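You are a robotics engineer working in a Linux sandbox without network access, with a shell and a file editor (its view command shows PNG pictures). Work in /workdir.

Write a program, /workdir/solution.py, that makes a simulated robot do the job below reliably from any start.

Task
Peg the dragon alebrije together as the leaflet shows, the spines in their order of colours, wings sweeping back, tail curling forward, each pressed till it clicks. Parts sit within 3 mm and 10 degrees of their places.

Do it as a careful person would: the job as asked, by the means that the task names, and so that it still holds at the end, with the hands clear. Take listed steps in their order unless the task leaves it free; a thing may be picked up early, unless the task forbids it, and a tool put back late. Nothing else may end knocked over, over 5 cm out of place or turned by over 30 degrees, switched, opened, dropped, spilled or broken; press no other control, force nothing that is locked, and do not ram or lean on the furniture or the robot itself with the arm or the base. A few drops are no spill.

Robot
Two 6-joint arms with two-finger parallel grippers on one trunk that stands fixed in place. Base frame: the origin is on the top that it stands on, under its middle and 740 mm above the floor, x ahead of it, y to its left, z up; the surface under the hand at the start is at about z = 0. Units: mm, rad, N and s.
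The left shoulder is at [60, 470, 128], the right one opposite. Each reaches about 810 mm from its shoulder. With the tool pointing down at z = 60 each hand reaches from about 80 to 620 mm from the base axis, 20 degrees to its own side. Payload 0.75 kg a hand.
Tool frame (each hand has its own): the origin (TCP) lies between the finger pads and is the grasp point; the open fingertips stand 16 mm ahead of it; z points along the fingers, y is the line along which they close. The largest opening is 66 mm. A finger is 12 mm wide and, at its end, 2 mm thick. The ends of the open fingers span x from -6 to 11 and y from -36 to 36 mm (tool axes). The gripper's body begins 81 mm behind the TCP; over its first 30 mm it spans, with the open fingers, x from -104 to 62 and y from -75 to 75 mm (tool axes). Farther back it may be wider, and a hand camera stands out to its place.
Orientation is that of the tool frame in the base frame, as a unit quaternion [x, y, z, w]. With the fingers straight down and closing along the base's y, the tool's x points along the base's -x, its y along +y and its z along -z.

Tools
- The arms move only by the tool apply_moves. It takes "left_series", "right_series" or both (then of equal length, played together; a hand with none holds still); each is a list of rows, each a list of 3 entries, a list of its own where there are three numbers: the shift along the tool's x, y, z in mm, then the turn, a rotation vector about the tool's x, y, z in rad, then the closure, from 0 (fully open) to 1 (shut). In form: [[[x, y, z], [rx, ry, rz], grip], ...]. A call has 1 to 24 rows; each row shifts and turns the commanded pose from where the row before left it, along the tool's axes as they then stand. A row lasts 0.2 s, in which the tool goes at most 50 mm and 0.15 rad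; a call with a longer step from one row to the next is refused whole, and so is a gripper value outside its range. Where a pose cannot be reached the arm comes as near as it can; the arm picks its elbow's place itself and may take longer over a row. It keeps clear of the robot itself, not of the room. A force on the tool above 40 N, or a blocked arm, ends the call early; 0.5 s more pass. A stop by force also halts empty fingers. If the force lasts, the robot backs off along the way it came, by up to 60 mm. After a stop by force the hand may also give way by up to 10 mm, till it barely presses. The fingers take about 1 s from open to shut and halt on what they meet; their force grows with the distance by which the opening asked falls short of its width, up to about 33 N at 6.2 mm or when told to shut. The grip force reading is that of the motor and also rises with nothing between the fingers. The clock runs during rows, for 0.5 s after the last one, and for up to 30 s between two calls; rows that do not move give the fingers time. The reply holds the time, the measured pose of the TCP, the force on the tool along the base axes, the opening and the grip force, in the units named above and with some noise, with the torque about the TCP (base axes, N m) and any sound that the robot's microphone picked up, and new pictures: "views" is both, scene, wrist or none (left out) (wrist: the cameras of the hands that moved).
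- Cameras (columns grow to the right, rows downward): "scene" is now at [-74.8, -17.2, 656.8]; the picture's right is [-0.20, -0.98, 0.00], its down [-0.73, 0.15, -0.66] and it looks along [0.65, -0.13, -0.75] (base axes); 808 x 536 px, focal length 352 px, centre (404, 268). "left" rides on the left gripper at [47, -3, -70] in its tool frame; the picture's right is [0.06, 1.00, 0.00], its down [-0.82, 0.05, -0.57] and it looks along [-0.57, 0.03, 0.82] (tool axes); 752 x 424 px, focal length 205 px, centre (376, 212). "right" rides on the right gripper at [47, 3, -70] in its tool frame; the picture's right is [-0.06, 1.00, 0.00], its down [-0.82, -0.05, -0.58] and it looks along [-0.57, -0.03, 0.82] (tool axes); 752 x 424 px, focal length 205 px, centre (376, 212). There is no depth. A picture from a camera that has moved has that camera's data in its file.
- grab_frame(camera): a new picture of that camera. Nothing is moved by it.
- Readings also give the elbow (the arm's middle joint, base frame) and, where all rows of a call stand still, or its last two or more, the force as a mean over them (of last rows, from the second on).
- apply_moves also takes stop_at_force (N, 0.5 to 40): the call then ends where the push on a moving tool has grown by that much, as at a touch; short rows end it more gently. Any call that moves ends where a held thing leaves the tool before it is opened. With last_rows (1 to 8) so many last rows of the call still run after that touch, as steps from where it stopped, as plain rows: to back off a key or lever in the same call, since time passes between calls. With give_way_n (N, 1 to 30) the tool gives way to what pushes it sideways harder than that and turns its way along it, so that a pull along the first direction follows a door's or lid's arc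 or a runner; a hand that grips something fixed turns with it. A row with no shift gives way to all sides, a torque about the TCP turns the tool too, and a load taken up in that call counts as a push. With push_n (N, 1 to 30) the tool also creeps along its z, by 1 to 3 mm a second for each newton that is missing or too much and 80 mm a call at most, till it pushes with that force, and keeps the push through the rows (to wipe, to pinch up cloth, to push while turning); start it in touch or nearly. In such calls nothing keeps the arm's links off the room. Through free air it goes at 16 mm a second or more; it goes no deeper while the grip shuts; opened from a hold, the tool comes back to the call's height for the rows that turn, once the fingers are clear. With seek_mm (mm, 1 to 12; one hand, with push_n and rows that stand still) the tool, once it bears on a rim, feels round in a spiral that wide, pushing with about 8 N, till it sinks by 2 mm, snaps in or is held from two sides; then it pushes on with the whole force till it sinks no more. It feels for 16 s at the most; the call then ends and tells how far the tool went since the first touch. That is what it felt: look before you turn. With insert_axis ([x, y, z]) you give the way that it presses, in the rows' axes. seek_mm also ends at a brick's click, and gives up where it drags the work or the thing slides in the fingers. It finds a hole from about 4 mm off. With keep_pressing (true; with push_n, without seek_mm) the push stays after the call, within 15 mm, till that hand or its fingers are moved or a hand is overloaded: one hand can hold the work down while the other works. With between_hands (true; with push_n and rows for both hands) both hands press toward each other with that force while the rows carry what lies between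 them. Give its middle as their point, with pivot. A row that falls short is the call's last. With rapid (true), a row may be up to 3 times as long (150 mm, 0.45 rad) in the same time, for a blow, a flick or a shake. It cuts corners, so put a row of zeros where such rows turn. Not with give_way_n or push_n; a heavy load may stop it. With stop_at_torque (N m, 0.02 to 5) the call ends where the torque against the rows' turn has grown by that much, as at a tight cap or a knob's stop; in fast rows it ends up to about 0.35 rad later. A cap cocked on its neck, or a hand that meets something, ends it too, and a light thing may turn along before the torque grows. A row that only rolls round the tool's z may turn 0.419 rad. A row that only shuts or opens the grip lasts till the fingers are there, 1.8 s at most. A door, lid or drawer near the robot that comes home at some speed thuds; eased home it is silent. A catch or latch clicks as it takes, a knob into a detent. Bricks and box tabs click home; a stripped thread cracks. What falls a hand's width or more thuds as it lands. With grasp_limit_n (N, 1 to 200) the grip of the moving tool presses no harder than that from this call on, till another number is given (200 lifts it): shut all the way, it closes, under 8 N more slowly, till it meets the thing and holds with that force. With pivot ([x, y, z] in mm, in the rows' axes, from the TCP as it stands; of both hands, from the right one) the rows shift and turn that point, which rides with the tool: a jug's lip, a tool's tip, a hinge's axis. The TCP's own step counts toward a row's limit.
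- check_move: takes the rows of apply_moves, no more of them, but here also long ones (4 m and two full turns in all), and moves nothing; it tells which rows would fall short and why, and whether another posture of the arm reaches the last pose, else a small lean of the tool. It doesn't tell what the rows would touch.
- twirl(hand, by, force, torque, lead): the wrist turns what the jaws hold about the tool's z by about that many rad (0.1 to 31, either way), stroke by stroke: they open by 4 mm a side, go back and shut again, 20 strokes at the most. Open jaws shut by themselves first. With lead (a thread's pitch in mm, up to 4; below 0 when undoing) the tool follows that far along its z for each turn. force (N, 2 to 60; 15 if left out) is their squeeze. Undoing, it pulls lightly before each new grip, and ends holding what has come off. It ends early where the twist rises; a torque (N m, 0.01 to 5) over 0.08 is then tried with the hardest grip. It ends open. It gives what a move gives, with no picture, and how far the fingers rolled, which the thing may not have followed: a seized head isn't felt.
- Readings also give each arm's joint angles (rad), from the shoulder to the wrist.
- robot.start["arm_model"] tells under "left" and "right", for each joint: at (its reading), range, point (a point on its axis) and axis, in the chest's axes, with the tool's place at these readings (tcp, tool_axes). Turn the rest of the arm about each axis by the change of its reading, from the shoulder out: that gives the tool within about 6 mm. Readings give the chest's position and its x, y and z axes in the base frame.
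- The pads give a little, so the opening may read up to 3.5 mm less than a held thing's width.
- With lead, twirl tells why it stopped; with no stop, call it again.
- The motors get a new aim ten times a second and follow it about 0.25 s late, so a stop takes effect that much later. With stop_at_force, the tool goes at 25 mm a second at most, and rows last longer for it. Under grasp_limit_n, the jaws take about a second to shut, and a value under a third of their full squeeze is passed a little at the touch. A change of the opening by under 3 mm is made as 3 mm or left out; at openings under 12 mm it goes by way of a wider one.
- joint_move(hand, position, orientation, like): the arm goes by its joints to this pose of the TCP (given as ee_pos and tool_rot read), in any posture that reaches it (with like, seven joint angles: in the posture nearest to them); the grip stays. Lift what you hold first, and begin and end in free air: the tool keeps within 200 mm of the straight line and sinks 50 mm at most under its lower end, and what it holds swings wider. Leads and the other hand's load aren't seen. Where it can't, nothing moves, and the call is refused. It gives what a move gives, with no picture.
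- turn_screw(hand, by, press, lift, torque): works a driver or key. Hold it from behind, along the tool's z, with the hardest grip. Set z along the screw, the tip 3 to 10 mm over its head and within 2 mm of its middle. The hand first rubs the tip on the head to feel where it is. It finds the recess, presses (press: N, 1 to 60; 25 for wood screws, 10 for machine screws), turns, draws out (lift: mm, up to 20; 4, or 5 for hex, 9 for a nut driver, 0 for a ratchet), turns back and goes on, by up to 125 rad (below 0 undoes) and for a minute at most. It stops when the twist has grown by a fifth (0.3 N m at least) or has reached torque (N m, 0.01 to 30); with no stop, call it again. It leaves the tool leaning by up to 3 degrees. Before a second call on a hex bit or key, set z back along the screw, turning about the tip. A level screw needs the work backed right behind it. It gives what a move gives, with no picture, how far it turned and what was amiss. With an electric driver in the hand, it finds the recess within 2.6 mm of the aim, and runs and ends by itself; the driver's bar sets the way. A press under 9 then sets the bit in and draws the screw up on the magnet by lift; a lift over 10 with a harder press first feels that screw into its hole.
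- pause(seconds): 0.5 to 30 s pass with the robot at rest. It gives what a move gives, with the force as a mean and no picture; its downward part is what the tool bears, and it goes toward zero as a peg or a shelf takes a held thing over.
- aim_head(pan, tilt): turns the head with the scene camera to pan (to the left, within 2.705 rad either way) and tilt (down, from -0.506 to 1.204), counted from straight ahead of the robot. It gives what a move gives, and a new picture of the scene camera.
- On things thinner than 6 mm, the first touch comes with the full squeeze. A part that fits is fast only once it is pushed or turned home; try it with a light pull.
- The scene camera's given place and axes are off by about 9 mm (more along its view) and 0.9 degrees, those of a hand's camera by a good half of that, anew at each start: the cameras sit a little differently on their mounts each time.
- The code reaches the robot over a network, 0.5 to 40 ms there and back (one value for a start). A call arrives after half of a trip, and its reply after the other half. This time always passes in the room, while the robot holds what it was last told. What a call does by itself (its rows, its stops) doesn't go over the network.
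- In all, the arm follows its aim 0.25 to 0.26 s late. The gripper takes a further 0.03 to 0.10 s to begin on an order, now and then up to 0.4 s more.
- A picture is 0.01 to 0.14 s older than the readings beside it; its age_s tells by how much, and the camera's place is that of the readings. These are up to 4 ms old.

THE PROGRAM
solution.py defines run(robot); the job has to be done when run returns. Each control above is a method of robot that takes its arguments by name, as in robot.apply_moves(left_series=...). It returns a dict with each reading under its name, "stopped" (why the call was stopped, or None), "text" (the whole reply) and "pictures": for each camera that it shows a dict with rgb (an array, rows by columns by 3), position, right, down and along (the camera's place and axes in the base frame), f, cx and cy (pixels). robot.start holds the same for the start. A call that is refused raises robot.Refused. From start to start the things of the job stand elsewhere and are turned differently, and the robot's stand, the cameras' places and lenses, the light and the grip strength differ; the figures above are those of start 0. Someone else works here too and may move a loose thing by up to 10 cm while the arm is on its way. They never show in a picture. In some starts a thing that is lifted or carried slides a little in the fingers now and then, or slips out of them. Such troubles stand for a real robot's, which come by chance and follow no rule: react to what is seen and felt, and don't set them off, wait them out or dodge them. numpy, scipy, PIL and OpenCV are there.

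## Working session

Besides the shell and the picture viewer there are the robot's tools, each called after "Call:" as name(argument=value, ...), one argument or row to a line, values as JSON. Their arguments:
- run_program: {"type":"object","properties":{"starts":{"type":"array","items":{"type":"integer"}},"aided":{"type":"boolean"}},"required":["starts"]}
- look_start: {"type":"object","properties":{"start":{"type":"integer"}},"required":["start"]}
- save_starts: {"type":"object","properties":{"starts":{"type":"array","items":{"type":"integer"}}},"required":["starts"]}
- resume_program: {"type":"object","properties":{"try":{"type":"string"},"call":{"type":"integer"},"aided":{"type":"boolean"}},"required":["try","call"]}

Start 0 reads:
time: 0.0
left_ee_pos: [286.9, 30.5, 264.7]
left_tool_rot: [0.003, 1.0, 0.007, -0.003]
left_force: [-1.3, 0.6, -1.1]
left_ft_torque: [-0.01, 0.03, 0.01]
left_grip_width: 65.9
left_finger_force: 0.0
left_joint angles: [1.094, 0.651, 0.0, 0.456, 0.0, 2.051, 1.087]
left_elbow: [165.0, 266.0, 329.9]
right_ee_pos: [342.5, -238.0, 266.3]
right_tool_rot: [-0.002, 1.0, -0.003, -0.007]
right_force: [0.8, -0.8, -0.2]
right_ft_torque: [0.01, 0.0, -0.02]
right_grip_width: 65.9
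right_finger_force: 0.1
right_joint angles: [0.686, 0.04, 0.0, 1.396, 0.003, 1.723, 0.681]
right_elbow: [115.1, -425.0, 425.0]
chest position: [-0.2, 0.0, 127.9]
chest axes: [[1.0, -0.0002, 0.0], [0.0002, 1.0, 0.0], [0.0, 0.0, 1.0]]
head pan, tilt: [-0.201, 0.845]
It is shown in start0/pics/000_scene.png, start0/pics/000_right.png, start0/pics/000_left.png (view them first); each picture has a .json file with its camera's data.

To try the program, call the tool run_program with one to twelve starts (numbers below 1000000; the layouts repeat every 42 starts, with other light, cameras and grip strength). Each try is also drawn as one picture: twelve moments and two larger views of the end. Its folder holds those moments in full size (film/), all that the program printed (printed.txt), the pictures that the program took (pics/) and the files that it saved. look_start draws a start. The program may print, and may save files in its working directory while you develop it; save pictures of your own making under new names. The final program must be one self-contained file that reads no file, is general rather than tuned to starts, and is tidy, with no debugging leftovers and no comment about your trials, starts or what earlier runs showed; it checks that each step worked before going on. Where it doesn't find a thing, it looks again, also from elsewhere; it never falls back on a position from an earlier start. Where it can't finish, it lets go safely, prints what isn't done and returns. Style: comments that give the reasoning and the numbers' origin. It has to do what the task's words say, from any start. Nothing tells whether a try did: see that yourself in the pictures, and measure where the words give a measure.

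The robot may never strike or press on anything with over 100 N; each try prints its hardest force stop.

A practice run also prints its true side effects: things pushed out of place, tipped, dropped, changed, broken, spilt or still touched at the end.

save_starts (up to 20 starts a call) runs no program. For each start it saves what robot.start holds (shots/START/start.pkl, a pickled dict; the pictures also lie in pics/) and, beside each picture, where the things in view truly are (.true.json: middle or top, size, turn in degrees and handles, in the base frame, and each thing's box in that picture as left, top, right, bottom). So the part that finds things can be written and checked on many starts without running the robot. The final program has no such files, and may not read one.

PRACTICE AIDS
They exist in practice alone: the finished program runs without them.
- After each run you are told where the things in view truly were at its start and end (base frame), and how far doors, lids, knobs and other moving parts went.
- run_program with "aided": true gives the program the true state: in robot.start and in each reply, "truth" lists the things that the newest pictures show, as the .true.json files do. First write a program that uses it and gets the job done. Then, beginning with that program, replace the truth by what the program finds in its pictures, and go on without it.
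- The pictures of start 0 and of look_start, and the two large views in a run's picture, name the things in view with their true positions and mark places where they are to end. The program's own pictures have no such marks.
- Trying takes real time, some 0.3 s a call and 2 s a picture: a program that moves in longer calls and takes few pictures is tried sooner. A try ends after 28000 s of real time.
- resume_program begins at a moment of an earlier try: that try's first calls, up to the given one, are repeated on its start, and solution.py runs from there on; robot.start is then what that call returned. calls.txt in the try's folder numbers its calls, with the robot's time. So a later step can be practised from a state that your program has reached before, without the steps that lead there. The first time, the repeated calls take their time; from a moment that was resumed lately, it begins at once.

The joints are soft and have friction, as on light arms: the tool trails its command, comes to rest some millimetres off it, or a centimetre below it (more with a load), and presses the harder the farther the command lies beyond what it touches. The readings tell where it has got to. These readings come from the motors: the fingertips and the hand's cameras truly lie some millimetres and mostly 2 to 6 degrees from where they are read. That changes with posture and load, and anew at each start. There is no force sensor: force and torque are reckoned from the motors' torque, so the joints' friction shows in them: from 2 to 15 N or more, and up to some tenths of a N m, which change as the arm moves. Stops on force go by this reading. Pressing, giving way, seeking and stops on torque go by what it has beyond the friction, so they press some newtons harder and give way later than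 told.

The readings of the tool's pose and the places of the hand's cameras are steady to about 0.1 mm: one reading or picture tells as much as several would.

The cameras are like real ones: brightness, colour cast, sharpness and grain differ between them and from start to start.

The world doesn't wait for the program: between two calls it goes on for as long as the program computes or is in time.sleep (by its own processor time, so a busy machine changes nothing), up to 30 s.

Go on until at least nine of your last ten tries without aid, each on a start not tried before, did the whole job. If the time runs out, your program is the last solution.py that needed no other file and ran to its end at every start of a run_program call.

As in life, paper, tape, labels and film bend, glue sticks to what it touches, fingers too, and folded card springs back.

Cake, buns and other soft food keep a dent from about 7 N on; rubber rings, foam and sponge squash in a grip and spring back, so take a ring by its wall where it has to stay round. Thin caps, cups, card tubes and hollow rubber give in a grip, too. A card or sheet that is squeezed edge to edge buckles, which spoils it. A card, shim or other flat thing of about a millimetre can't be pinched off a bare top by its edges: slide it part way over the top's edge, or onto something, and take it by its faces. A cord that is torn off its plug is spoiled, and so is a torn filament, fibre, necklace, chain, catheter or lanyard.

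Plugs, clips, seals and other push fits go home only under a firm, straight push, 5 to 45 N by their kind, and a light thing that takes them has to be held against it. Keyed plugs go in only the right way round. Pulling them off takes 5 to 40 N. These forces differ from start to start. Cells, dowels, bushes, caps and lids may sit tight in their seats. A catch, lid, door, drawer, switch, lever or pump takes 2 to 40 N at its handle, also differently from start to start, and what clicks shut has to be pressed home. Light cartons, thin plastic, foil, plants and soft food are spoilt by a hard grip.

```bash
cd /workdir; ls -laR . | head -50; cat start0/pics/*.json; nproc; free -g; python3 -c "import numpy, scipy, cv2, PIL; print(numpy.__version__, scipy.__version__, cv2.__version__, PIL.__version__)"
```

```text
.:
total 16
drwxr-xr-x  4 agent agent 4096 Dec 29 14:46 .
drwxr-xr-x 22 root  root  4096 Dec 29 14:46 ..
drwxr-xr-x  2 agent agent 4096 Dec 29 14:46 pics
drwxr-xr-x  3 agent agent 4096 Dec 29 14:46 start0

./pics:
total 8
drwxr-xr-x 2 agent agent 4096 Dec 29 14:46 .
drwxr-xr-x 4 agent agent 4096 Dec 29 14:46 ..

./start0:
total 12
drwxr-xr-x 3 agent agent 4096 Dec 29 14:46 .
drwxr-xr-x 4 agent agent 4096 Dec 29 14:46 ..
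drwxr-xr-x 2 agent agent 4096 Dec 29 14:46 pics

./start0/pics:
total 1508
drwxr-xr-x 2 agent agent   4096 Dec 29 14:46 .
drwxr-xr-x 3 agent agent   4096 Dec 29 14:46 ..
-rw-r--r-- 1 agent agent    194 Jan  1  1970 000_left.json
-rw-r--r-- 1 agent agent 486629 Jan  1  1970 000_left.png
-rw-r--r-- 1 agent agent    197 Jan  1  1970 000_right.json
-rw-r--r-- 1 agent agent 443903 Jan  1  1970 000_right.png
-rw-r--r-- 1 agent agent    194 Jan  1  1970 000_scene.json
-rw-r--r-- 1 agent agent 589808 Jan  1  1970 000_scene.png
{"position": [239.7, 27.8, 334.7], "right": [-0.0547, 0.9983, 0.0163], "down": [0.8216, 0.0358, 0.5689], "along": [0.5674, 0.0445, -0.8223], "f": 204.6, "cx": 376.0, "cy": 212.0, "age_s": 0.071}{"position": [296.8, -235.7, 337.0], "right": [0.0543, 0.9985, -0.0074], "down": [0.8248, -0.0407, 0.564], "along": [0.5629, -0.0367, -0.8258], "f": 204.6, "cx": 376.0, "cy": 212.0, "age_s": 0.084}{"position": [-74.8, -17.2, 656.8], "right": [-0.1989, -0.98, 0.0], "down": [-0.7327, 0.1487, -0.6641], "along": [0.6509, -0.1321, -0.7476], "f": 351.5, "cx": 404.0, "cy": 268.0, "age_s": 0.077}2
               total        used        free      shared  buff/cache   available
Mem:               3           0           3           0           0           3
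Swap:              0           0           0
2.3.5 1.16.1 4.12.0 12.3.0
```

View /workdir/start0/pics/000_scene.png

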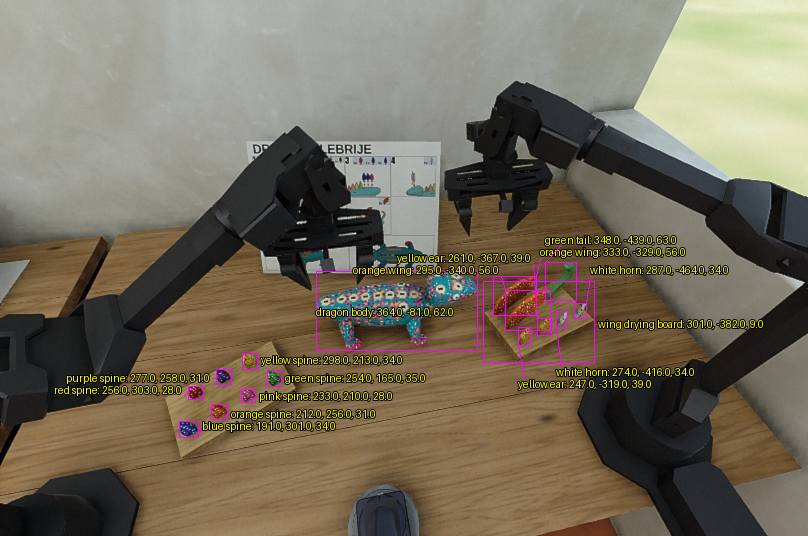

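View /workdir/start0/pics/000_right.png

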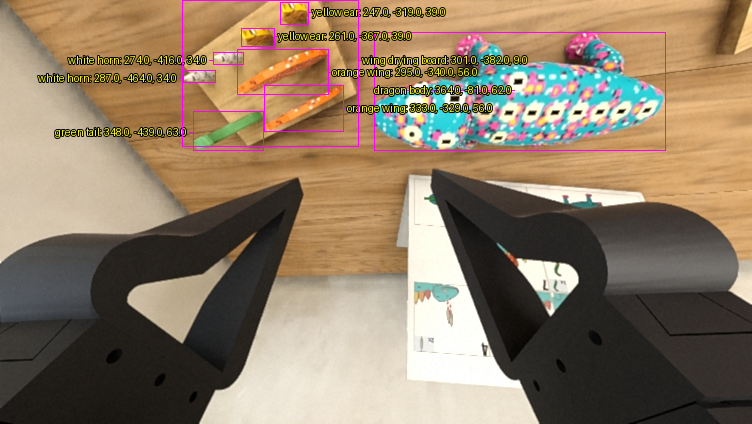

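View /workdir/start0/pics/000_left.png

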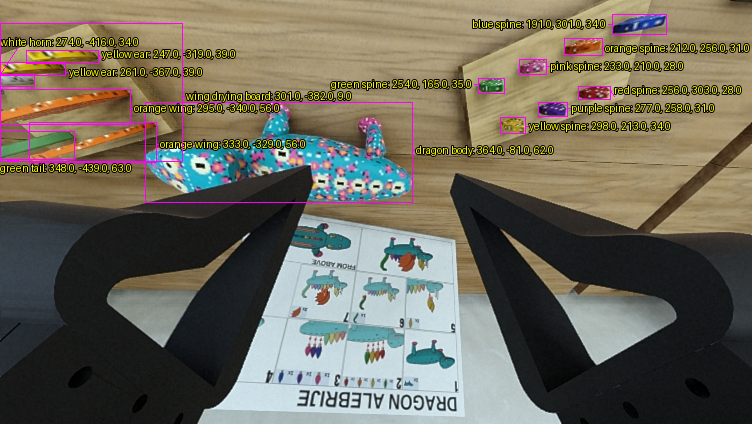

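Call:
save_starts(
  starts=[0,1,2,3,4,5,6,7,8,9,10,11,12,13,14,15,16,17,18,19],
)

```text
shots/0: start.pkl, pics/000_scene.true.json, pics/000_right.true.json, pics/000_left.true.json
shots/1: start.pkl, pics/000_scene.true.json, pics/000_right.true.json, pics/000_left.true.json
shots/2: start.pkl, pics/000_scene.true.json, pics/000_right.true.json, pics/000_left.true.json
shots/3: start.pkl, pics/000_scene.true.json, pics/000_right.true.json, pics/000_left.true.json
shots/4: start.pkl, pics/000_scene.true.json, pics/000_right.true.json, pics/000_left.true.json
shots/5: start.pkl, pics/000_scene.true.json, pics/000_right.true.json, pics/000_left.true.json
shots/6: start.pkl, pics/000_scene.true.json, pics/000_right.true.json, pics/000_left.true.json
shots/7: start.pkl, pics/000_scene.true.json, pics/000_right.true.json, pics/000_left.true.json
shots/8: start.pkl, pics/000_scene.true.json, pics/000_right.true.json, pics/000_left.true.json
shots/9: start.pkl, pics/000_scene.true.json, pics/000_right.true.json, pics/000_left.true.json
shots/10: start.pkl, pics/000_scene.true.json, pics/000_right.true.json, pics/000_left.true.json
shots/11: start.pkl, pics/000_scene.true.json, pics/000_right.true.json, pics/000_left.true.json
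shots/12: start.pkl, pics/000_scene.true.json, pics/000_right.true.json, pics/000_left.true.json
shots/13: start.pkl, pics/000_scene.true.json, pics/000_right.true.json, pics/000_left.true.json
shots/14: start.pkl, pics/000_scene.true.json, pics/000_right.true.json, pics/000_left.true.json
shots/15: start.pkl, pics/000_scene.true.json, pics/000_right.true.json, pics/000_left.true.json
shots/16: start.pkl, pics/000_scene.true.json, pics/000_right.true.json, pics/000_left.true.json
shots/17: start.pkl, pics/000_scene.true.json, pics/000_right.true.json, pics/000_left.true.json
shots/18: start.pkl, pics/000_scene.true.json, pics/000_right.true.json, pics/000_left.true.json
shots/19: start.pkl, pics/000_scene.true.json, pics/000_right.true.json, pics/000_left.true.json
```

Call:
look_start(
  start=1,
)

```text
time: 0.0
left_ee_pos: [304.6, 179.0, 304.2]
left_tool_rot: [0.002, 1.0, 0.005, -0.004]
left_force: [-0.5, 0.0, -0.1]
left_ft_torque: [0.0, 0.04, 0.0]
left_grip_width: 65.9
left_finger_force: 0.0
left_joint angles: [0.871, 0.12, 0.0, 1.162, 0.002, 1.873, 0.867]
left_elbow: [121.0, 397.0, 419.0]
right_ee_pos: [271.9, -96.8, 292.2]
right_tool_rot: [-0.002, 1.0, -0.007, -0.003]
right_force: [0.6, -0.5, 0.0]
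right_ft_torque: [0.03, -0.01, 0.0]
right_grip_width: 65.9
right_finger_force: 0.1
right_joint angles: [1.054, 0.311, 0.0, 0.934, 0.0, 1.913, 1.051]
right_elbow: [132.9, -341.2, 395.0]
chest position: [-0.1, 0.1, 128.0]
chest axes: [[1.0, -0.0002, 0.0], [0.0002, 1.0, 0.0], [0.0, 0.0, 1.0]]
head pan, tilt: [0.098, 0.997]
pictures: runs/002_start1/pics/000_scene.png, runs/002_start1/pics/000_right.png, runs/002_start1/pics/000_left.png
```

```bash
cd /workdir; ls -R shots/0 runs; cat shots/0/pics/000_scene.true.json; echo; python3 -c "
import pickle
d=pickle.load(open('shots/0/start.pkl','rb'))
for k,v in d.items():
    if k=='pictures':
        for c,p in v.items(): print(c,{a:(b.shape if a=='rgb' else b) for a,b in p.items()})
    else: print(k,':',v)
"
```

```text
runs:
002_start1

runs/002_start1:
pics

runs/002_start1/pics:
000_left.json
000_left.png
000_right.json
000_right.png
000_scene.json
000_scene.png

shots/0:
pics
start.pkl

shots/0/pics:
000_left.json
000_left.png
000_left.true.json
000_right.json
000_right.png
000_right.true.json
000_scene.json
000_scene.png
000_scene.true.json
{"time_s": 0.0, "things": [{"name": "dragon body", "centre": [364.0, -81.0, 62.0], "size": [321.0, 141.0, 124.0], "yaw": 84.0, "tilt": 0, "foot_top_z": [0.0, 124.0], "box": [316, 271, 477, 350]}, {"name": "red spine", "centre": [256.0, 303.0, 28.0], "size": [21.0, 8.0, 48.0], "yaw": -65.0, "tilt": 0, "foot_top_z": [4.0, 52.0], "box": [188, 386, 203, 399]}, {"name": "orange spine", "centre": [212.0, 256.0, 31.0], "size": [21.0, 8.0, 54.0], "yaw": -65.0, "tilt": 0, "foot_top_z": [4.0, 58.0], "box": [211, 404, 227, 419]}, {"name": "yellow spine", "centre": [298.0, 213.0, 34.0], "size": [21.0, 8.0, 59.0], "yaw": -65.0, "tilt": 0, "foot_top_z": [4.0, 63.0], "box": [242, 353, 257, 369]},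 {"name": "green spine", "centre": [254.0, 165.0, 35.0], "size": [21.0, 8.0, 61.0], "yaw": -65.0, "tilt": 0, "foot_top_z": [4.0, 65.0], "box": [267, 370, 281, 386]}, {"name": "blue spine", "centre": [191.0, 301.0, 34.0], "size": [21.0, 8.0, 59.0], "yaw": -65.0, "tilt": 0, "foot_top_z": [4.0, 63.0], "box": [179, 421, 198, 437]}, {"name": "purple spine", "centre": [277.0, 258.0, 31.0], "size": [21.0, 8.0, 54.0], "yaw": -65.0, "tilt": 0, "foot_top_z": [4.0, 58.0], "box": [216, 369, 231, 384]}, {"name": "pink spine", "centre": [233.0, 210.0, 28.0], "size": [21.0, 8.0, 48.0], "yaw": -65.0, "tilt": 0, "foot_top_z": [4.0, 52.0], "box": [241, 389, 255, 402]}, {"name": "white horn", "centre": [274.0, -416.0, 34.0], "size": [12.0, 12.0, 60.0], "yaw": -75.0, "tilt": 0, "foot_top_z": [4.0, 64.0], "box": [556, 311, 567, 327]}, {"name": "yellow ear", "centre": [247.0, -319.0, 39.0], "size": [26.0, 7.0, 70.0], "yaw": -75.0, "tilt": 0, "foot_top_z": [4.0, 74.0], "box": [518, 327, 531, 345]}, {"name": "orange wing", "centre": [295.0, -340.0, 56.0], "size": [89.0, 7.0, 106.0], "yaw": -75.0, "tilt": 4, "foot_top_z": [0.0, 112.0], "box": [505, 290, 550, 330]}, {"name": "white horn", "centre": [287.0, -464.0, 34.0], "size": [12.0, 12.0, 60.0], "yaw": -75.0, "tilt": 0, "foot_top_z": [4.0, 64.0], "box": [574, 303, 586, 318]}, {"name": "yellow ear", "centre": [261.0, -367.0, 39.0], "size": [26.0, 7.0, 70.0], "yaw": -75.0, "tilt": 0, "foot_top_z": [4.0, 74.0], "box": [537, 318, 551, 335]}, {"name": "orange wing", "centre": [333.0, -329.0, 56.0], "size": [89.0, 7.0, 106.0], "yaw": -75.0, "tilt": 4, "foot_top_z": [0.0, 112.0], "box": [493, 276, 536, 315]}, {"name": "green tail", "centre": [348.0, -439.0, 63.0], "size": [47.0, 12.0, 118.0], "yaw": -75.0, "tilt": 3, "foot_top_z": [2.0, 123.0], "box":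 [545, 262, 576, 300]}, {"name": "wing drying board", "centre": [301.0, -382.0, 9.0], "size": [200.0, 120.0, 18.0], "yaw": -75.0, "tilt": 0, "foot_top_z": [0.0, 18.0], "box": [483, 281, 594, 362]}]}
stopped : None
text : time: 0.0
left_ee_pos: [286.9, 30.5, 264.7]
left_tool_rot: [0.003, 1.0, 0.007, -0.003]
left_force: [-1.3, 0.6, -1.1]
left_ft_torque: [-0.01, 0.03, 0.01]
left_grip_width: 65.9
left_finger_force: 0.0
left_joint angles: [1.094, 0.651, 0.0, 0.456, 0.0, 2.051, 1.087]
left_elbow: [165.0, 266.0, 329.9]
right_ee_pos: [342.5, -238.0, 266.3]
right_tool_rot: [-0.002, 1.0, -0.003, -0.007]
right_force: [0.8, -0.8, -0.2]
right_ft_torque: [0.01, 0.0, -0.02]
right_grip_width: 65.9
right_finger_force: 0.1
right_joint angles: [0.686, 0.04, 0.0, 1.396, 0.003, 1.723, 0.681]
right_elbow: [115.1, -425.0, 425.0]
chest position: [-0.2, 0.0, 127.9]
chest axes: [[1.0, -0.0002, 0.0], [0.0002, 1.0, 0.0], [0.0, 0.0, 1.0]]
head pan, tilt: [-0.201, 0.845]
time : 0.0
left_ee_pos : [286.9, 30.5, 264.7]
left_tool_rot : [0.003, 1.0, 0.007, -0.003]
left_force : [-1.3, 0.6, -1.1]
left_ft_torque : [-0.01, 0.03, 0.01]
left_grip_width : 65.9
left_finger_force : 0.0
left_joint angles : [1.094, 0.651, 0.0, 0.456, 0.0, 2.051, 1.087]
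left_elbow : [165.0, 266.0, 329.9]
right_ee_pos : [342.5, -238.0, 266.3]
right_tool_rot : [-0.002, 1.0, -0.003, -0.007]
right_force : [0.8, -0.8, -0.2]
right_ft_torque : [0.01, 0.0, -0.02]
right_grip_width : 65.9
right_finger_force : 0.1
right_joint angles : [0.686, 0.04, 0.0, 1.396, 0.003, 1.723, 0.681]
right_elbow : [115.1, -425.0, 425.0]
chest position : [-0.2, 0.0, 127.9]
chest axes : [[1.0, -0.0002, 0.0], [0.0002, 1.0, 0.0], [0.0, 0.0, 1.0]]
head pan, tilt : [-0.201, 0.845]
scene {'position': array([-74.8, -17.2, 656.8]), 'right': array([-0.1989, -0.98  ,  0.    ]), 'down': array([-0.7327,  0.1487, -0.6641]), 'along': array([ 0.6509, -0.1321, -0.7476]), 'f': 351.5, 'cx': 404.0, 'cy': 268.0, 'age_s': 0.077, 'rgb': (536, 808, 3)}
right {'position': array([ 296.8, -235.7,  337. ]), 'right': array([ 0.0543,  0.9985, -0.0074]), 'down': array([ 0.8248, -0.0407,  0.564 ]), 'along': array([ 0.5629, -0.0367, -0.8258]), 'f': 204.6, 'cx': 376.0, 'cy': 212.0, 'age_s': 0.084, 'rgb': (424, 752, 3)}
left {'position': array([239.7,  27.8, 334.7]), 'right': array([-0.0547,  0.9983,  0.0163]), 'down': array([0.8216, 0.0358, 0.5689]), 'along': array([ 0.5674,  0.0445, -0.8223]), 'f': 204.6, 'cx': 376.0, 'cy': 212.0, 'age_s': 0.071, 'rgb': (424, 752, 3)}
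arm_model : {'left': {'at': [1.09415, 0.65136, 0.0, 0.45623, 0.00087, 2.05094, 1.08786], 'range': [[-3.05433, 3.05433], [-1.81514, 1.22173], [0.0, 0.0], [0.03491, 3.10669], [-3.05433, 3.05433], [-1.8326, 2.19911], [-3.05433, 3.05433]], 'point': [[60.0, 470.0, -48.0], [60.0, 470.0, 0.0], [60.0, 470.0, 0.0], [165.2, 266.3, 202.5], [247.3, 107.3, 291.8], [288.4, 27.8, 336.5], [287.5, 29.4, 231.8]], 'axis': [[0.0, 0.0, -1.0], [0.8885, 0.4589, 0.0], [0.0, 0.0, 0.0], [0.8885, 0.4589, 0.0], [-0.4105, 0.7949, -0.4467], [0.8887, 0.4586, -0.0007], [0.0084, -0.0148, 0.9999]], 'slides': [False, False, False, False, False, False, False], 'tcp': [286.8, 30.8, 136.8], 'tool_axes': [[-1.0, 0.0057, 0.0077], [0.0059, 0.9999, 0.0147], [-0.0076, 0.0148, -0.9999]]}, 'right': {'at': [0.68591, 0.03962, 0.0, 1.39557, 0.00279, 1.72212, 0.6812], 'range': [[-3.05433, 3.05433], [-1.81514, 1.22173], [0.0, 0.0], [0.03491, 3.10669], [-3.05433, 3.05433], [-1.8326, 2.19911], [-3.05433, 3.05433]], 'point': [[60.0, -470.0, -48.0], [60.0, -470.0, 0.0], [60.0, -470.0, 0.0], [115.2, -424.8, 297.4], [268.6, -299.3, 324.5], [345.3, -236.5, 338.0], [343.8, -237.3, 233.3]], 'axis': [[0.0, 0.0, 1.0], [-0.6334, 0.7738, 0.0], [0.0, 0.0, 0.0], [-0.6334, 0.7738, 0.0], [0.7667, 0.6276, 0.1352], [-0.6337, 0.7736, 0.0028], [-0.014, -0.0078, -0.9999]], 'slides': [False, False, False, False, False, False, False], 'tcp': [342.5, -238.1, 138.3], 'tool_axes': [[-0.9999, -0.0043, 0.0132], [-0.0044, 1.0, -0.0077], [-0.0132, -0.0078, -0.9999]]}}
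```

View /workdir/runs/002_start1/pics/000_scene.png

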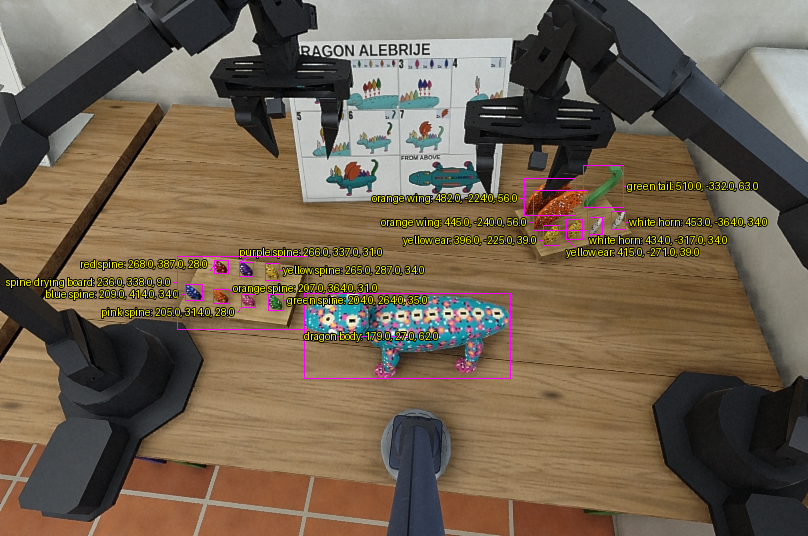

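Call:
save_starts(
  starts=[20,21,22,23,24,25,26,27,28,29,30,31,32,33,34,35,36,37,38,39],
)

```text
shots/20: start.pkl, pics/000_scene.true.json, pics/000_right.true.json, pics/000_left.true.json
shots/21: start.pkl, pics/000_scene.true.json, pics/000_right.true.json, pics/000_left.true.json
shots/22: start.pkl, pics/000_scene.true.json, pics/000_right.true.json, pics/000_left.true.json
shots/23: start.pkl, pics/000_scene.true.json, pics/000_right.true.json, pics/000_left.true.json
shots/24: start.pkl, pics/000_scene.true.json, pics/000_right.true.json, pics/000_left.true.json
shots/25: start.pkl, pics/000_scene.true.json, pics/000_right.true.json, pics/000_left.true.json
shots/26: start.pkl, pics/000_scene.true.json, pics/000_right.true.json, pics/000_left.true.json
shots/27: start.pkl, pics/000_scene.true.json, pics/000_right.true.json, pics/000_left.true.json
shots/28: start.pkl, pics/000_scene.true.json, pics/000_right.true.json, pics/000_left.true.json
shots/29: start.pkl, pics/000_scene.true.json, pics/000_right.true.json, pics/000_left.true.json
shots/30: start.pkl, pics/000_scene.true.json, pics/000_right.true.json, pics/000_left.true.json
shots/31: start.pkl, pics/000_scene.true.json, pics/000_right.true.json, pics/000_left.true.json
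shots/32: start.pkl, pics/000_scene.true.json, pics/000_right.true.json, pics/000_left.true.json
shots/33: start.pkl, pics/000_scene.true.json, pics/000_right.true.json, pics/000_left.true.json
shots/34: start.pkl, pics/000_scene.true.json, pics/000_right.true.json, pics/000_left.true.json
shots/35: start.pkl, pics/000_scene.true.json, pics/000_right.true.json, pics/000_left.true.json
shots/36: start.pkl, pics/000_scene.true.json, pics/000_right.true.json, pics/000_left.true.json
shots/37: start.pkl, pics/000_scene.true.json, pics/000_right.true.json, pics/000_left.true.json
shots/38: start.pkl, pics/000_scene.true.json, pics/000_right.true.json, pics/000_left.true.json
shots/39: start.pkl, pics/000_scene.true.json, pics/000_right.true.json, pics/000_left.true.json
```

Call:
save_starts(
  starts=[40,41,42,43,44,45,46,47,48,49,50,51,52,53,54,55,56,57,58,59],
)

```text
shots/40: start.pkl, pics/000_scene.true.json, pics/000_right.true.json, pics/000_left.true.json
shots/41: start.pkl, pics/000_scene.true.json, pics/000_right.true.json, pics/000_left.true.json
shots/42: start.pkl, pics/000_scene.true.json, pics/000_right.true.json, pics/000_left.true.json
shots/43: start.pkl, pics/000_scene.true.json, pics/000_right.true.json, pics/000_left.true.json
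shots/44: start.pkl, pics/000_scene.true.json, pics/000_right.true.json, pics/000_left.true.json
shots/45: start.pkl, pics/000_scene.true.json, pics/000_right.true.json, pics/000_left.true.json
shots/46: start.pkl, pics/000_scene.true.json, pics/000_right.true.json, pics/000_left.true.json
shots/47: start.pkl, pics/000_scene.true.json, pics/000_right.true.json, pics/000_left.true.json
shots/48: start.pkl, pics/000_scene.true.json, pics/000_right.true.json, pics/000_left.true.json
shots/49: start.pkl, pics/000_scene.true.json, pics/000_right.true.json, pics/000_left.true.json
shots/50: start.pkl, pics/000_scene.true.json, pics/000_right.true.json, pics/000_left.true.json
shots/51: start.pkl, pics/000_scene.true.json, pics/000_right.true.json, pics/000_left.true.json
shots/52: start.pkl, pics/000_scene.true.json, pics/000_right.true.json, pics/000_left.true.json
shots/53: start.pkl, pics/000_scene.true.json, pics/000_right.true.json, pics/000_left.true.json
shots/54: start.pkl, pics/000_scene.true.json, pics/000_right.true.json, pics/000_left.true.json
shots/55: start.pkl, pics/000_scene.true.json, pics/000_right.true.json, pics/000_left.true.json
shots/56: start.pkl, pics/000_scene.true.json, pics/000_right.true.json, pics/000_left.true.json
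shots/57: start.pkl, pics/000_scene.true.json, pics/000_right.true.json, pics/000_left.true.json
shots/58: start.pkl, pics/000_scene.true.json, pics/000_right.true.json, pics/000_left.true.json
shots/59: start.pkl, pics/000_scene.true.json, pics/000_right.true.json, pics/000_left.true.json
```

```bash
cd /workdir; mkdir -p dev tmp; cat > dev/tab.py <<'E'
import json,glob,pickle
def truth(s):
    T={}
    for c in ['scene','left','right']:
        for t in json.load(open(f'/workdir/shots/{s}/pics/000_{c}.true.json'))['things']:
            T[(t['name'],tuple(t['centre']))]=t
    return list(T.values())
if __name__=='__main__':
  names=set()
  for s in range(60):
    T=truth(s); o=f'{s:2d} '
    for t in T: names.add((t['name'],tuple(t['size'])))
    for n in ['dragon body','spine drying board','wing drying board']:
        x=[t for t in T if t['name']==n]
        o+= (f"{n[:5]} {x[0]['centre'][0]:5.0f} {x[0]['centre'][1]:5.0f} {x[0]['yaw']:4.0f} {x[0]['size'][0]:.0f}x{x[0]['size'][1]:.0f}x{x[0]['size'][2]:.0f}| " if x else ' '*32+'| ')
    print(o,len(T))
  for n in sorted(names): print(n)
E
python3 dev/tab.py
cat > dev/mont.py <<'E'
import sys,cv2,numpy as np
def mont(files,cols,w,out,labels=None):
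    ims=[]
    for i,f in enumerate(files):
        im=cv2.imread(f) if isinstance(f,str) else f
        h=int(round(im.shape[0]*w/im.shape[1])); im=cv2.resize(im,(w,h),interpolation=cv2.INTER_AREA if w<im.shape[1] else cv2.INTER_CUBIC)
        if labels: cv2.putText(im,str(labels[i]),(4,16),0,0.5,(0,255,255),1)
        ims.append(im)
    H=max(i.shape[0] for i in ims)
    ims=[np.pad(i,((0,H-i.shape[0]),(0,0),(0,0))) for i in ims]
    while len(ims)%cols: ims.append(np.zeros_like(ims[0]))
    cv2.imwrite(out,np.vstack([np.hstack(ims[i:i+cols]) for i in range(0,len(ims),cols)]))
E
cd dev; python3 -c "
from mont import *
mont([f'../shots/{s}/pics/000_scene.png' for s in range(2,14)],3,600,'../tmp/m.png',list(range(2,14)))"
```

```text
 0 drago   364   -81   84 321x141x124|                                 | wing    301  -382  -75 200x120x18|  16
 1 drago   179    27  -81 321x141x124| spine   236   338  -92 200x120x18|                                 |  16
 2 drago   203  -167  176 321x141x124|                                 | wing    305  -384  -74 200x120x18|  16
 3 drago   241   -11 -166 321x141x124| spine   260   243  -76 200x120x18|                                 |  16
 4 drago   240    33  144 321x141x124|                                 |                                 |  16
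 5 drago   291   -23   79 321x141x124|                                 | wing    247  -352  -67 200x120x18|  16
 6 drago   296    48  103 321x141x124| spine   314   351  -87 200x120x18|                                 |  16
 7 drago   298    -7   69 321x141x124| spine   297   366 -116 200x120x18|                                 |  16
 8 drago   276  -155  -14 321x141x124|                                 | wing    388  -394  -55 200x120x18|  16
 9 drago   219   -46   51 321x141x124| spine   395   277  -99 200x120x18|                                 |  16
10 drago   292  -106   74 321x141x124|                                 | wing    305  -420 -126 200x120x18|  16
11 drago   252    61  158 321x141x124| spine   297   365 -100 200x120x18|                                 |  16
12 drago   299    32   95 321x141x124| spine   243   338  -93 200x120x18|                                 |  16
13 drago   276    20 -145 321x141x124| spine   330   326 -104 200x120x18|                                 |  16
14 drago   305   -84  157 321x141x124| spine   217   230  -93 200x120x18|                                 |  16
15 drago   174   -52  106 321x141x124|                                 |                                 |  16
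16 drago   251    11 -160 321x141x124|                                 |                                 |  16
17 drago   304    37 -134 321x141x124| spine   322   382 -105 200x120x18|                                 |  16
18 drago   259    49  155 321x141x124| spine   308   341 -113 200x120x18|                                 |  16
19 drago   272    45   23 321x141x124| spine   359   383 -100 200x120x18|                                 |  16
20 drago   252  -147  -18 321x141x124|                                 | wing    352  -435  -79 200x120x18|  16
21 drago   228    88 -131 321x141x124| spine   292   413  -90 200x120x18|                                 |  16
22 drago   238     2 -116 321x141x124|                                 |                                 |  16
23 drago   261   -41   36 321x141x124| spine   278   271 -123 200x120x18|                                 |  16
24 drago   220  -120  123 321x141x124|                                 | wing    347  -440  -94 200x120x18|  16
25 drago   282    15  154 321x141x124| spine   239   284  -80 200x120x18|                                 |  16
26 drago   273   -23 -109 321x141x124| spine   254   347  -78 200x120x18|                                 |  16
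27 drago   280   -50 -102 321x141x124|                                 |                                 |  16
28 drago   280   -55  136 321x141x124|                                 | wing    234  -402  -65 200x120x18|  16
29 drago   223    -2  128 321x141x124| spine   244   311  -61 200x120x18|                                 |  16
30 drago   252   -58  -87 321x141x124|                                 |                                 |  16
31 drago   236  -104   50 321x141x124|                                 | wing    317  -411  -98 200x120x18|  16
32 drago   324    -4 -117 321x141x124|                                 | wing    445  -341  -58 200x120x18|  16
33 drago   203   -15   66 321x141x124|                                 |                                 |  16
34 drago   249    49 -129 321x141x124| spine   286   358  -88 200x120x18|                                 |  16
35 drago   251    52  -47 321x141x124|                                 | wing    278  -291  -99 200x120x18|  16
36 drago   239   -75   -4 321x141x124| spine   453   214 -120 200x120x18|                                 |  16
37 drago   276   -98 -127 321x141x124|                                 | wing    358  -413  -79 200x120x18|  16
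38 drago   314    95 -161 321x141x124| spine   301   377  -54 200x120x18|                                 |  16
39 drago   241   -72 -158 321x141x124|                                 | wing    376  -335  -70 200x120x18|  16
40 drago   232    41  147 321x141x124| spine   225   379 -100 200x120x18|                                 |  16
41 drago   221  -112  -69 321x141x124|                                 | wing    315  -431 -115 200x120x18|  16
42 drago   364   -81   84 321x141x124|                                 | wing    301  -382  -75 200x120x18|  16
43 drago   179    27  -81 321x141x124| spine   236   338  -92 200x120x18|                                 |  16
44 drago   203  -167  176 321x141x124|                                 | wing    305  -384  -74 200x120x18|  16
45 drago   241   -11 -166 321x141x124| spine   260   243  -76 200x120x18|                                 |  16
46 drago   240    33  144 321x141x124|                                 |                                 |  16
47 drago   291   -23   79 321x141x124|                                 | wing    247  -352  -67 200x120x18|  16
48 drago   296    48  103 321x141x124|                                 |                                 |  16
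49 drago   298    -7   69 321x141x124|                                 |                                 |  16
50 drago   276  -155  -14 321x141x124|                                 | wing    388  -394  -55 200x120x18|  16
51 drago   219   -46   51 321x141x124| spine   395   277  -99 200x120x18|                                 |  16
52 drago   292  -106   74 321x141x124|                                 | wing    305  -421 -126 200x120x18|  16
53 drago   252    61  158 321x141x124| spine   297   365 -100 200x120x18|                                 |  16
54 drago   299    32   95 321x141x124|                                 | wing    331  -307  -84 200x120x18|  16
55 drago   276    20 -145 321x141x124| spine   330   326 -104 200x120x18|                                 |  16
56 drago   305   -84  157 321x141x124| spine   217   230  -93 200x120x18|                                 |  16
57 drago   174   -52  106 321x141x124|                                 |                                 |  16
58 drago   251    11 -160 321x141x124|                                 |                                 |  16
59 drago   304    37 -134 321x141x124| spine   322   382 -105 200x120x18|                                 |  16
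('blue spine', (21.0, 8.0, 59.0))
('dragon body', (321.0, 141.0, 124.0))
('green spine', (21.0, 8.0, 61.0))
('green tail', (47.0, 12.0, 118.0))
('leaflet', (420.0, 193.0, 265.0))
('orange spine', (21.0, 8.0, 54.0))
('orange wing', (89.0, 7.0, 106.0))
('pink spine', (21.0, 8.0, 48.0))
('purple spine', (21.0, 8.0, 54.0))
('red spine', (21.0, 8.0, 48.0))
('spine drying board', (200.0, 120.0, 18.0))
('white horn', (12.0, 12.0, 60.0))
('wing drying board', (200.0, 120.0, 18.0))
('yellow ear', (26.0, 7.0, 70.0))
('yellow spine', (21.0, 8.0, 59.0))
```

View /workdir/tmp/m.png

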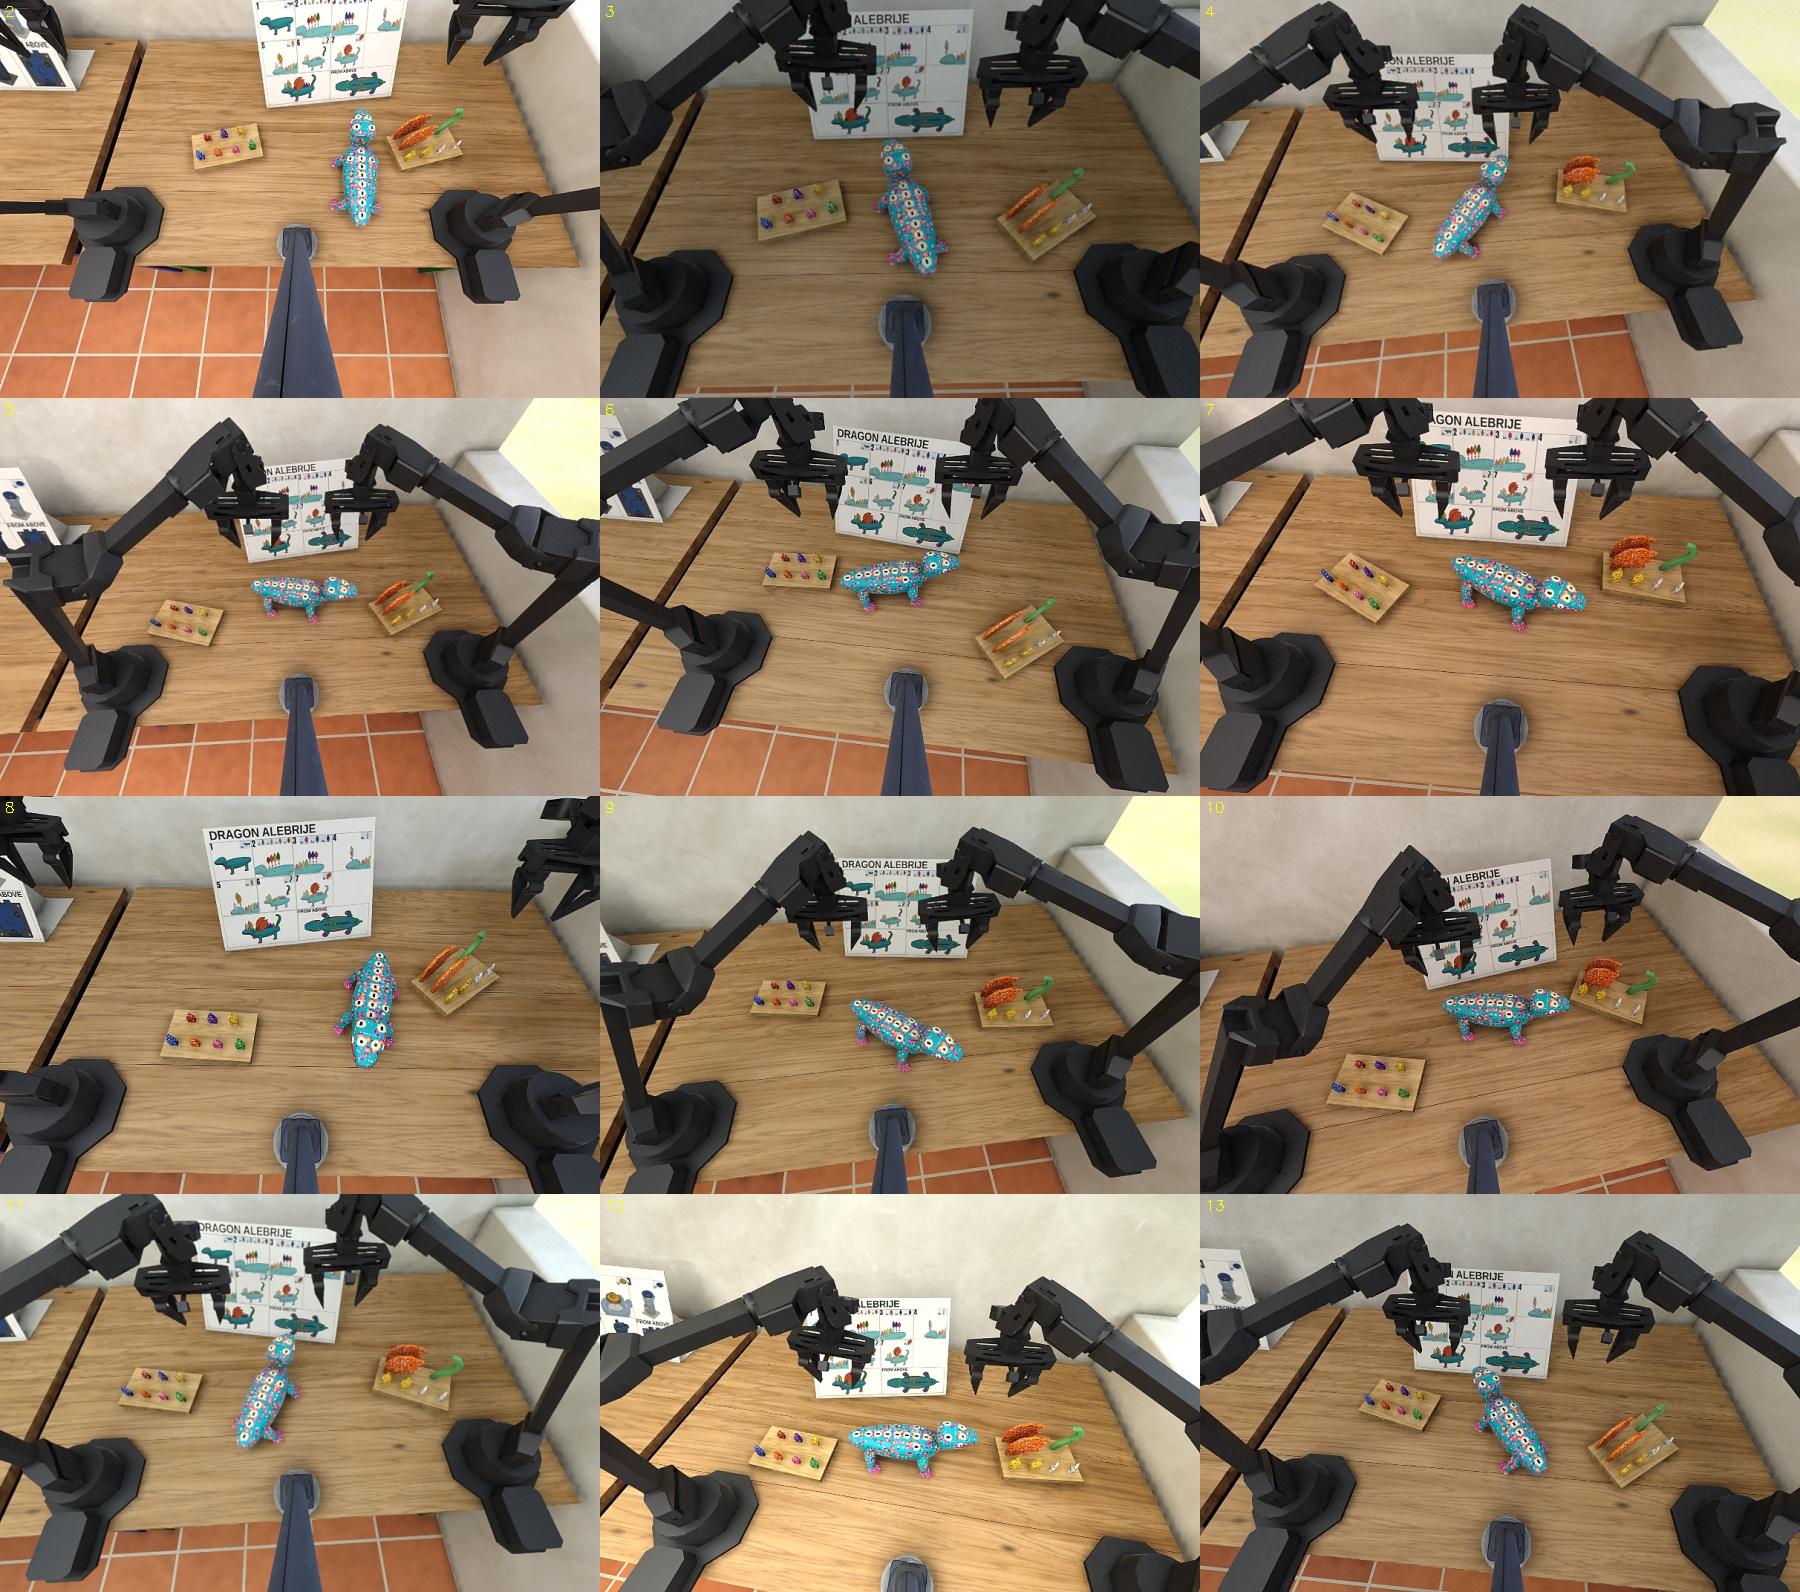

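```bash
cd /workdir; python3 -c "
import cv2
im=cv2.imread('shots/8/pics/000_scene.png')
a=cv2.resize(im[20:215,265:515],None,fx=5,fy=5,interpolation=cv2.INTER_CUBIC)
cv2.imwrite('tmp/a.png',a)
"
cat > dev/rel.py <<'E'
from tab import *
import numpy as np
for bn in ['spine drying board','wing drying board']:
  for s in range(0,42):
    T=truth(s)
    b=[t for t in T if t['name']==bn]
    if not b: continue
    b=b[0]; a=np.radians(b['yaw']); R=np.array([[np.cos(a),np.sin(a)],[-np.sin(a),np.cos(a)]])
    o=f'{s} '
    for t in T:
        if t['name'] in('dragon body','leaflet') or 'board' in t['name']: continue
        if ('spine' in t['name'])!=('spine' in bn): continue
        p=R@(np.array(t['centre'][:2])-b['centre'][:2]); o+=f"{t['name'][:3]}{t['name'].split()[1][0]} {p[0]:.0f},{p[1]:.0f},{t['yaw']-b['yaw']:.0f} "
    print(o)
for s in range(60):
    for t in truth(s):
        if t['name']=='leaflet': print(s,t)
E
cd dev; python3 rel.py
```

```text
1 reds -50,30,0 oras -25,-30,0 yels 50,31,0 gres 75,-29,0 blus -75,-30,0 purs -0,30,0 pins 25,-30,0 
3 reds -50,30,0 oras -25,-30,0 yels 50,30,0 gres 75,-30,0 blus -75,-31,0 purs 0,30,0 pins 25,-30,0 
6 reds -50,30,0 oras -25,-30,0 yels 51,30,0 gres 76,-30,0 blus -75,-30,0 purs 1,30,0 pins 25,-30,0 
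7 reds -50,30,0 oras -26,-29,0 yels 50,30,0 gres 75,-30,0 blus -76,-29,0 purs -0,30,0 pins 25,-30,0 
9 reds -50,30,0 oras -25,-30,0 yels 50,30,0 gres 76,-30,0 blus -75,-30,0 purs 0,30,0 pins 25,-30,0 
11 reds -50,31,0 oras -25,-30,0 yels 51,30,0 gres 75,-29,0 blus -75,-29,0 purs 1,31,0 pins 26,-30,0 
12 reds -50,30,0 oras -25,-30,0 yels 51,30,0 gres 75,-31,0 blus -75,-30,0 purs 0,30,0 pins 25,-31,0 
13 reds -50,30,0 oras -24,-31,0 yels 50,30,0 gres 75,-30,0 blus -75,-31,0 purs 1,30,0 pins 26,-31,0 
14 reds -51,30,0 oras -25,-29,0 yels 49,31,0 gres 75,-30,0 blus -76,-30,0 purs -1,30,0 pins 25,-30,0 
17 reds -50,30,0 oras -25,-30,0 yels 50,30,0 gres 75,-30,0 blus -75,-30,0 purs 0,30,0 pins 25,-29,0 
18 reds -50,30,0 oras -24,-30,0 yels 50,30,0 gres 76,-30,0 blus -74,-30,0 purs 0,30,0 pins 26,-29,0 
19 reds -50,30,0 oras -25,-30,0 yels 51,30,0 gres 75,-30,0 blus -75,-30,0 purs -0,29,0 pins 26,-30,0 
21 reds -49,30,0 oras -25,-30,0 yels 51,30,0 gres 75,-31,0 blus -75,-29,0 purs 1,30,0 pins 25,-30,0 
23 reds -50,29,0 oras -25,-31,0 yels 50,30,0 gres 75,-30,0 blus -75,-30,0 purs -0,30,0 pins 25,-31,0 
25 reds -49,31,0 oras -24,-29,0 yels 51,30,0 gres 75,-30,0 blus -75,-29,0 purs 0,30,0 pins 25,-30,0 
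26 reds -50,30,0 oras -25,-30,0 yels 50,30,0 gres 76,-29,0 blus -75,-29,0 purs 0,31,0 pins 25,-30,0 
29 reds -50,30,0 oras -25,-30,0 yels 50,31,0 gres 75,-29,0 blus -74,-31,0 purs -0,31,0 pins 26,-29,0 
34 reds -50,29,0 oras -25,-30,0 yels 49,30,0 gres 75,-30,0 blus -75,-31,0 purs -1,30,0 pins 25,-30,0 
36 reds -50,30,0 oras -25,-31,0 yels 50,29,0 gres 75,-30,0 blus -75,-30,0 purs 0,29,0 pins 26,-30,0 
38 reds -50,29,0 oras -25,-30,0 yels 50,31,0 gres 75,-30,0 blus -75,-31,0 purs -0,30,0 pins 25,-30,0 
40 reds -50,30,0 oras -24,-31,0 yels 51,30,0 gres 75,-30,0 blus -75,-30,0 purs -0,29,0 pins 26,-30,0 
0 whih 26,-35,0 yele -75,-36,0 oraw -42,5,0 whih 76,-35,0 yele -25,-35,0 oraw -43,45,0 gret 67,31,0 
2 whih 26,-34,0 yele -74,-35,0 oraw -42,6,0 whih 75,-35,0 yele -24,-35,0 oraw -42,45,0 gret 68,30,0 
5 whih 24,-35,0 yele -75,-34,0 oraw -42,5,0 whih 75,-35,0 yele -26,-35,0 oraw -43,45,0 gret 67,30,0 
8 whih 26,-35,0 yele -75,-35,0 oraw -43,5,0 whih 76,-35,0 yele -25,-35,0 oraw -43,45,0 gret 67,30,0 
10 whih 25,-35,0 yele -75,-35,0 oraw -42,5,0 whih 75,-36,0 yele -24,-35,0 oraw -42,45,0 gret 68,29,0 
20 whih 25,-34,0 yele -75,-35,0 oraw -43,4,0 whih 75,-34,0 yele -25,-35,0 oraw -43,45,0 gret 67,31,0 
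24 whih 25,-35,0 yele -75,-34,0 oraw -42,5,0 whih 75,-35,0 yele -25,-35,0 oraw -42,45,0 gret 67,30,0 
28 whih 25,-35,0 yele -75,-36,0 oraw -43,5,0 whih 74,-35,0 yele -25,-35,0 oraw -43,45,0 gret 67,30,0 
31 whih 25,-35,0 yele -75,-35,0 oraw -43,5,0 whih 75,-35,0 yele -25,-35,0 oraw -43,45,0 gret 68,30,0 
32 whih 24,-35,0 yele -76,-34,0 oraw -43,5,0 whih 75,-35,0 yele -25,-35,0 oraw -42,45,0 gret 67,30,0 
35 whih 25,-35,0 yele -76,-34,0 oraw -43,5,0 whih 74,-35,0 yele -25,-34,0 oraw -43,46,0 gret 67,30,0 
37 whih 25,-35,0 yele -75,-35,0 oraw -43,4,0 whih 75,-35,0 yele -25,-35,0 oraw -43,45,0 gret 67,30,0 
39 whih 25,-35,0 yele -75,-34,0 oraw -43,5,0 whih 75,-35,0 yele -25,-34,0 oraw -43,45,0 gret 67,30,0 
41 whih 24,-35,0 yele -76,-34,0 oraw -43,5,0 whih 74,-36,0 yele -26,-35,0 oraw -43,45,0 gret 67,29,0 
4 {'name': 'leaflet', 'centre': [543.0, 118.0, 133.0], 'size': [420.0, 193.0, 265.0], 'yaw': -96.0, 'tilt': 0, 'foot_top_z': [0.0, 265.0], 'box': [380, 196, 665, 407]}
15 {'name': 'leaflet', 'centre': [479.0, -39.0, 133.0], 'size': [420.0, 193.0, 265.0], 'yaw': -86.0, 'tilt': 0, 'foot_top_z': [0.0, 265.0], 'box': [364, 149, 699, 348]}
16 {'name': 'leaflet', 'centre': [556.0, 3.0, 133.0], 'size': [420.0, 193.0, 265.0], 'yaw': -85.0, 'tilt': 0, 'foot_top_z': [0.0, 265.0], 'box': [339, 171, 677, 405]}
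22 {'name': 'leaflet', 'centre': [535.0, -55.0, 133.0], 'size': [420.0, 193.0, 265.0], 'yaw': -90.0, 'tilt': 0, 'foot_top_z': [0.0, 265.0], 'box': [297, 190, 661, 421]}
27 {'name': 'leaflet', 'centre': [589.0, -48.0, 133.0], 'size': [420.0, 193.0, 265.0], 'yaw': -75.0, 'tilt': 0, 'foot_top_z': [0.0, 265.0], 'box': [342, 168, 685, 393]}
30 {'name': 'leaflet', 'centre': [485.0, 9.0, 133.0], 'size': [420.0, 193.0, 265.0], 'yaw': -98.0, 'tilt': 0, 'foot_top_z': [0.0, 265.0], 'box': [340, 152, 642, 392]}
33 {'name': 'leaflet', 'centre': [580.0, -36.0, 133.0], 'size': [420.0, 193.0, 265.0], 'yaw': -93.0, 'tilt': 0, 'foot_top_z': [0.0, 265.0], 'box': [274, 195, 589, 416]}
46 {'name': 'leaflet', 'centre': [543.0, 118.0, 133.0], 'size': [420.0, 193.0, 265.0], 'yaw': -96.0, 'tilt': 0, 'foot_top_z': [0.0, 265.0], 'box': [403, 170, 722, 400]}
48 {'name': 'leaflet', 'centre': [557.0, 66.0, 133.0], 'size': [420.0, 193.0, 265.0], 'yaw': -97.0, 'tilt': 0, 'foot_top_z': [0.0, 265.0], 'box': [318, 204, 651, 424]}
49 {'name': 'leaflet', 'centre': [574.0, 63.0, 133.0], 'size': [420.0, 193.0, 265.0], 'yaw': -90.0, 'tilt': 0, 'foot_top_z': [0.0, 265.0], 'box': [339, 188, 670, 409]}
57 {'name': 'leaflet', 'centre': [479.0, -39.0, 133.0], 'size': [420.0, 193.0, 265.0], 'yaw': -86.0, 'tilt': 0, 'foot_top_z': [0.0, 265.0], 'box': [336, 154, 699, 413]}
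58 {'name': 'leaflet', 'centre': [556.0, 3.0, 133.0], 'size': [420.0, 193.0, 265.0], 'yaw': -85.0, 'tilt': 0, 'foot_top_z': [0.0, 265.0], 'box': [337, 195, 606, 380]}
```

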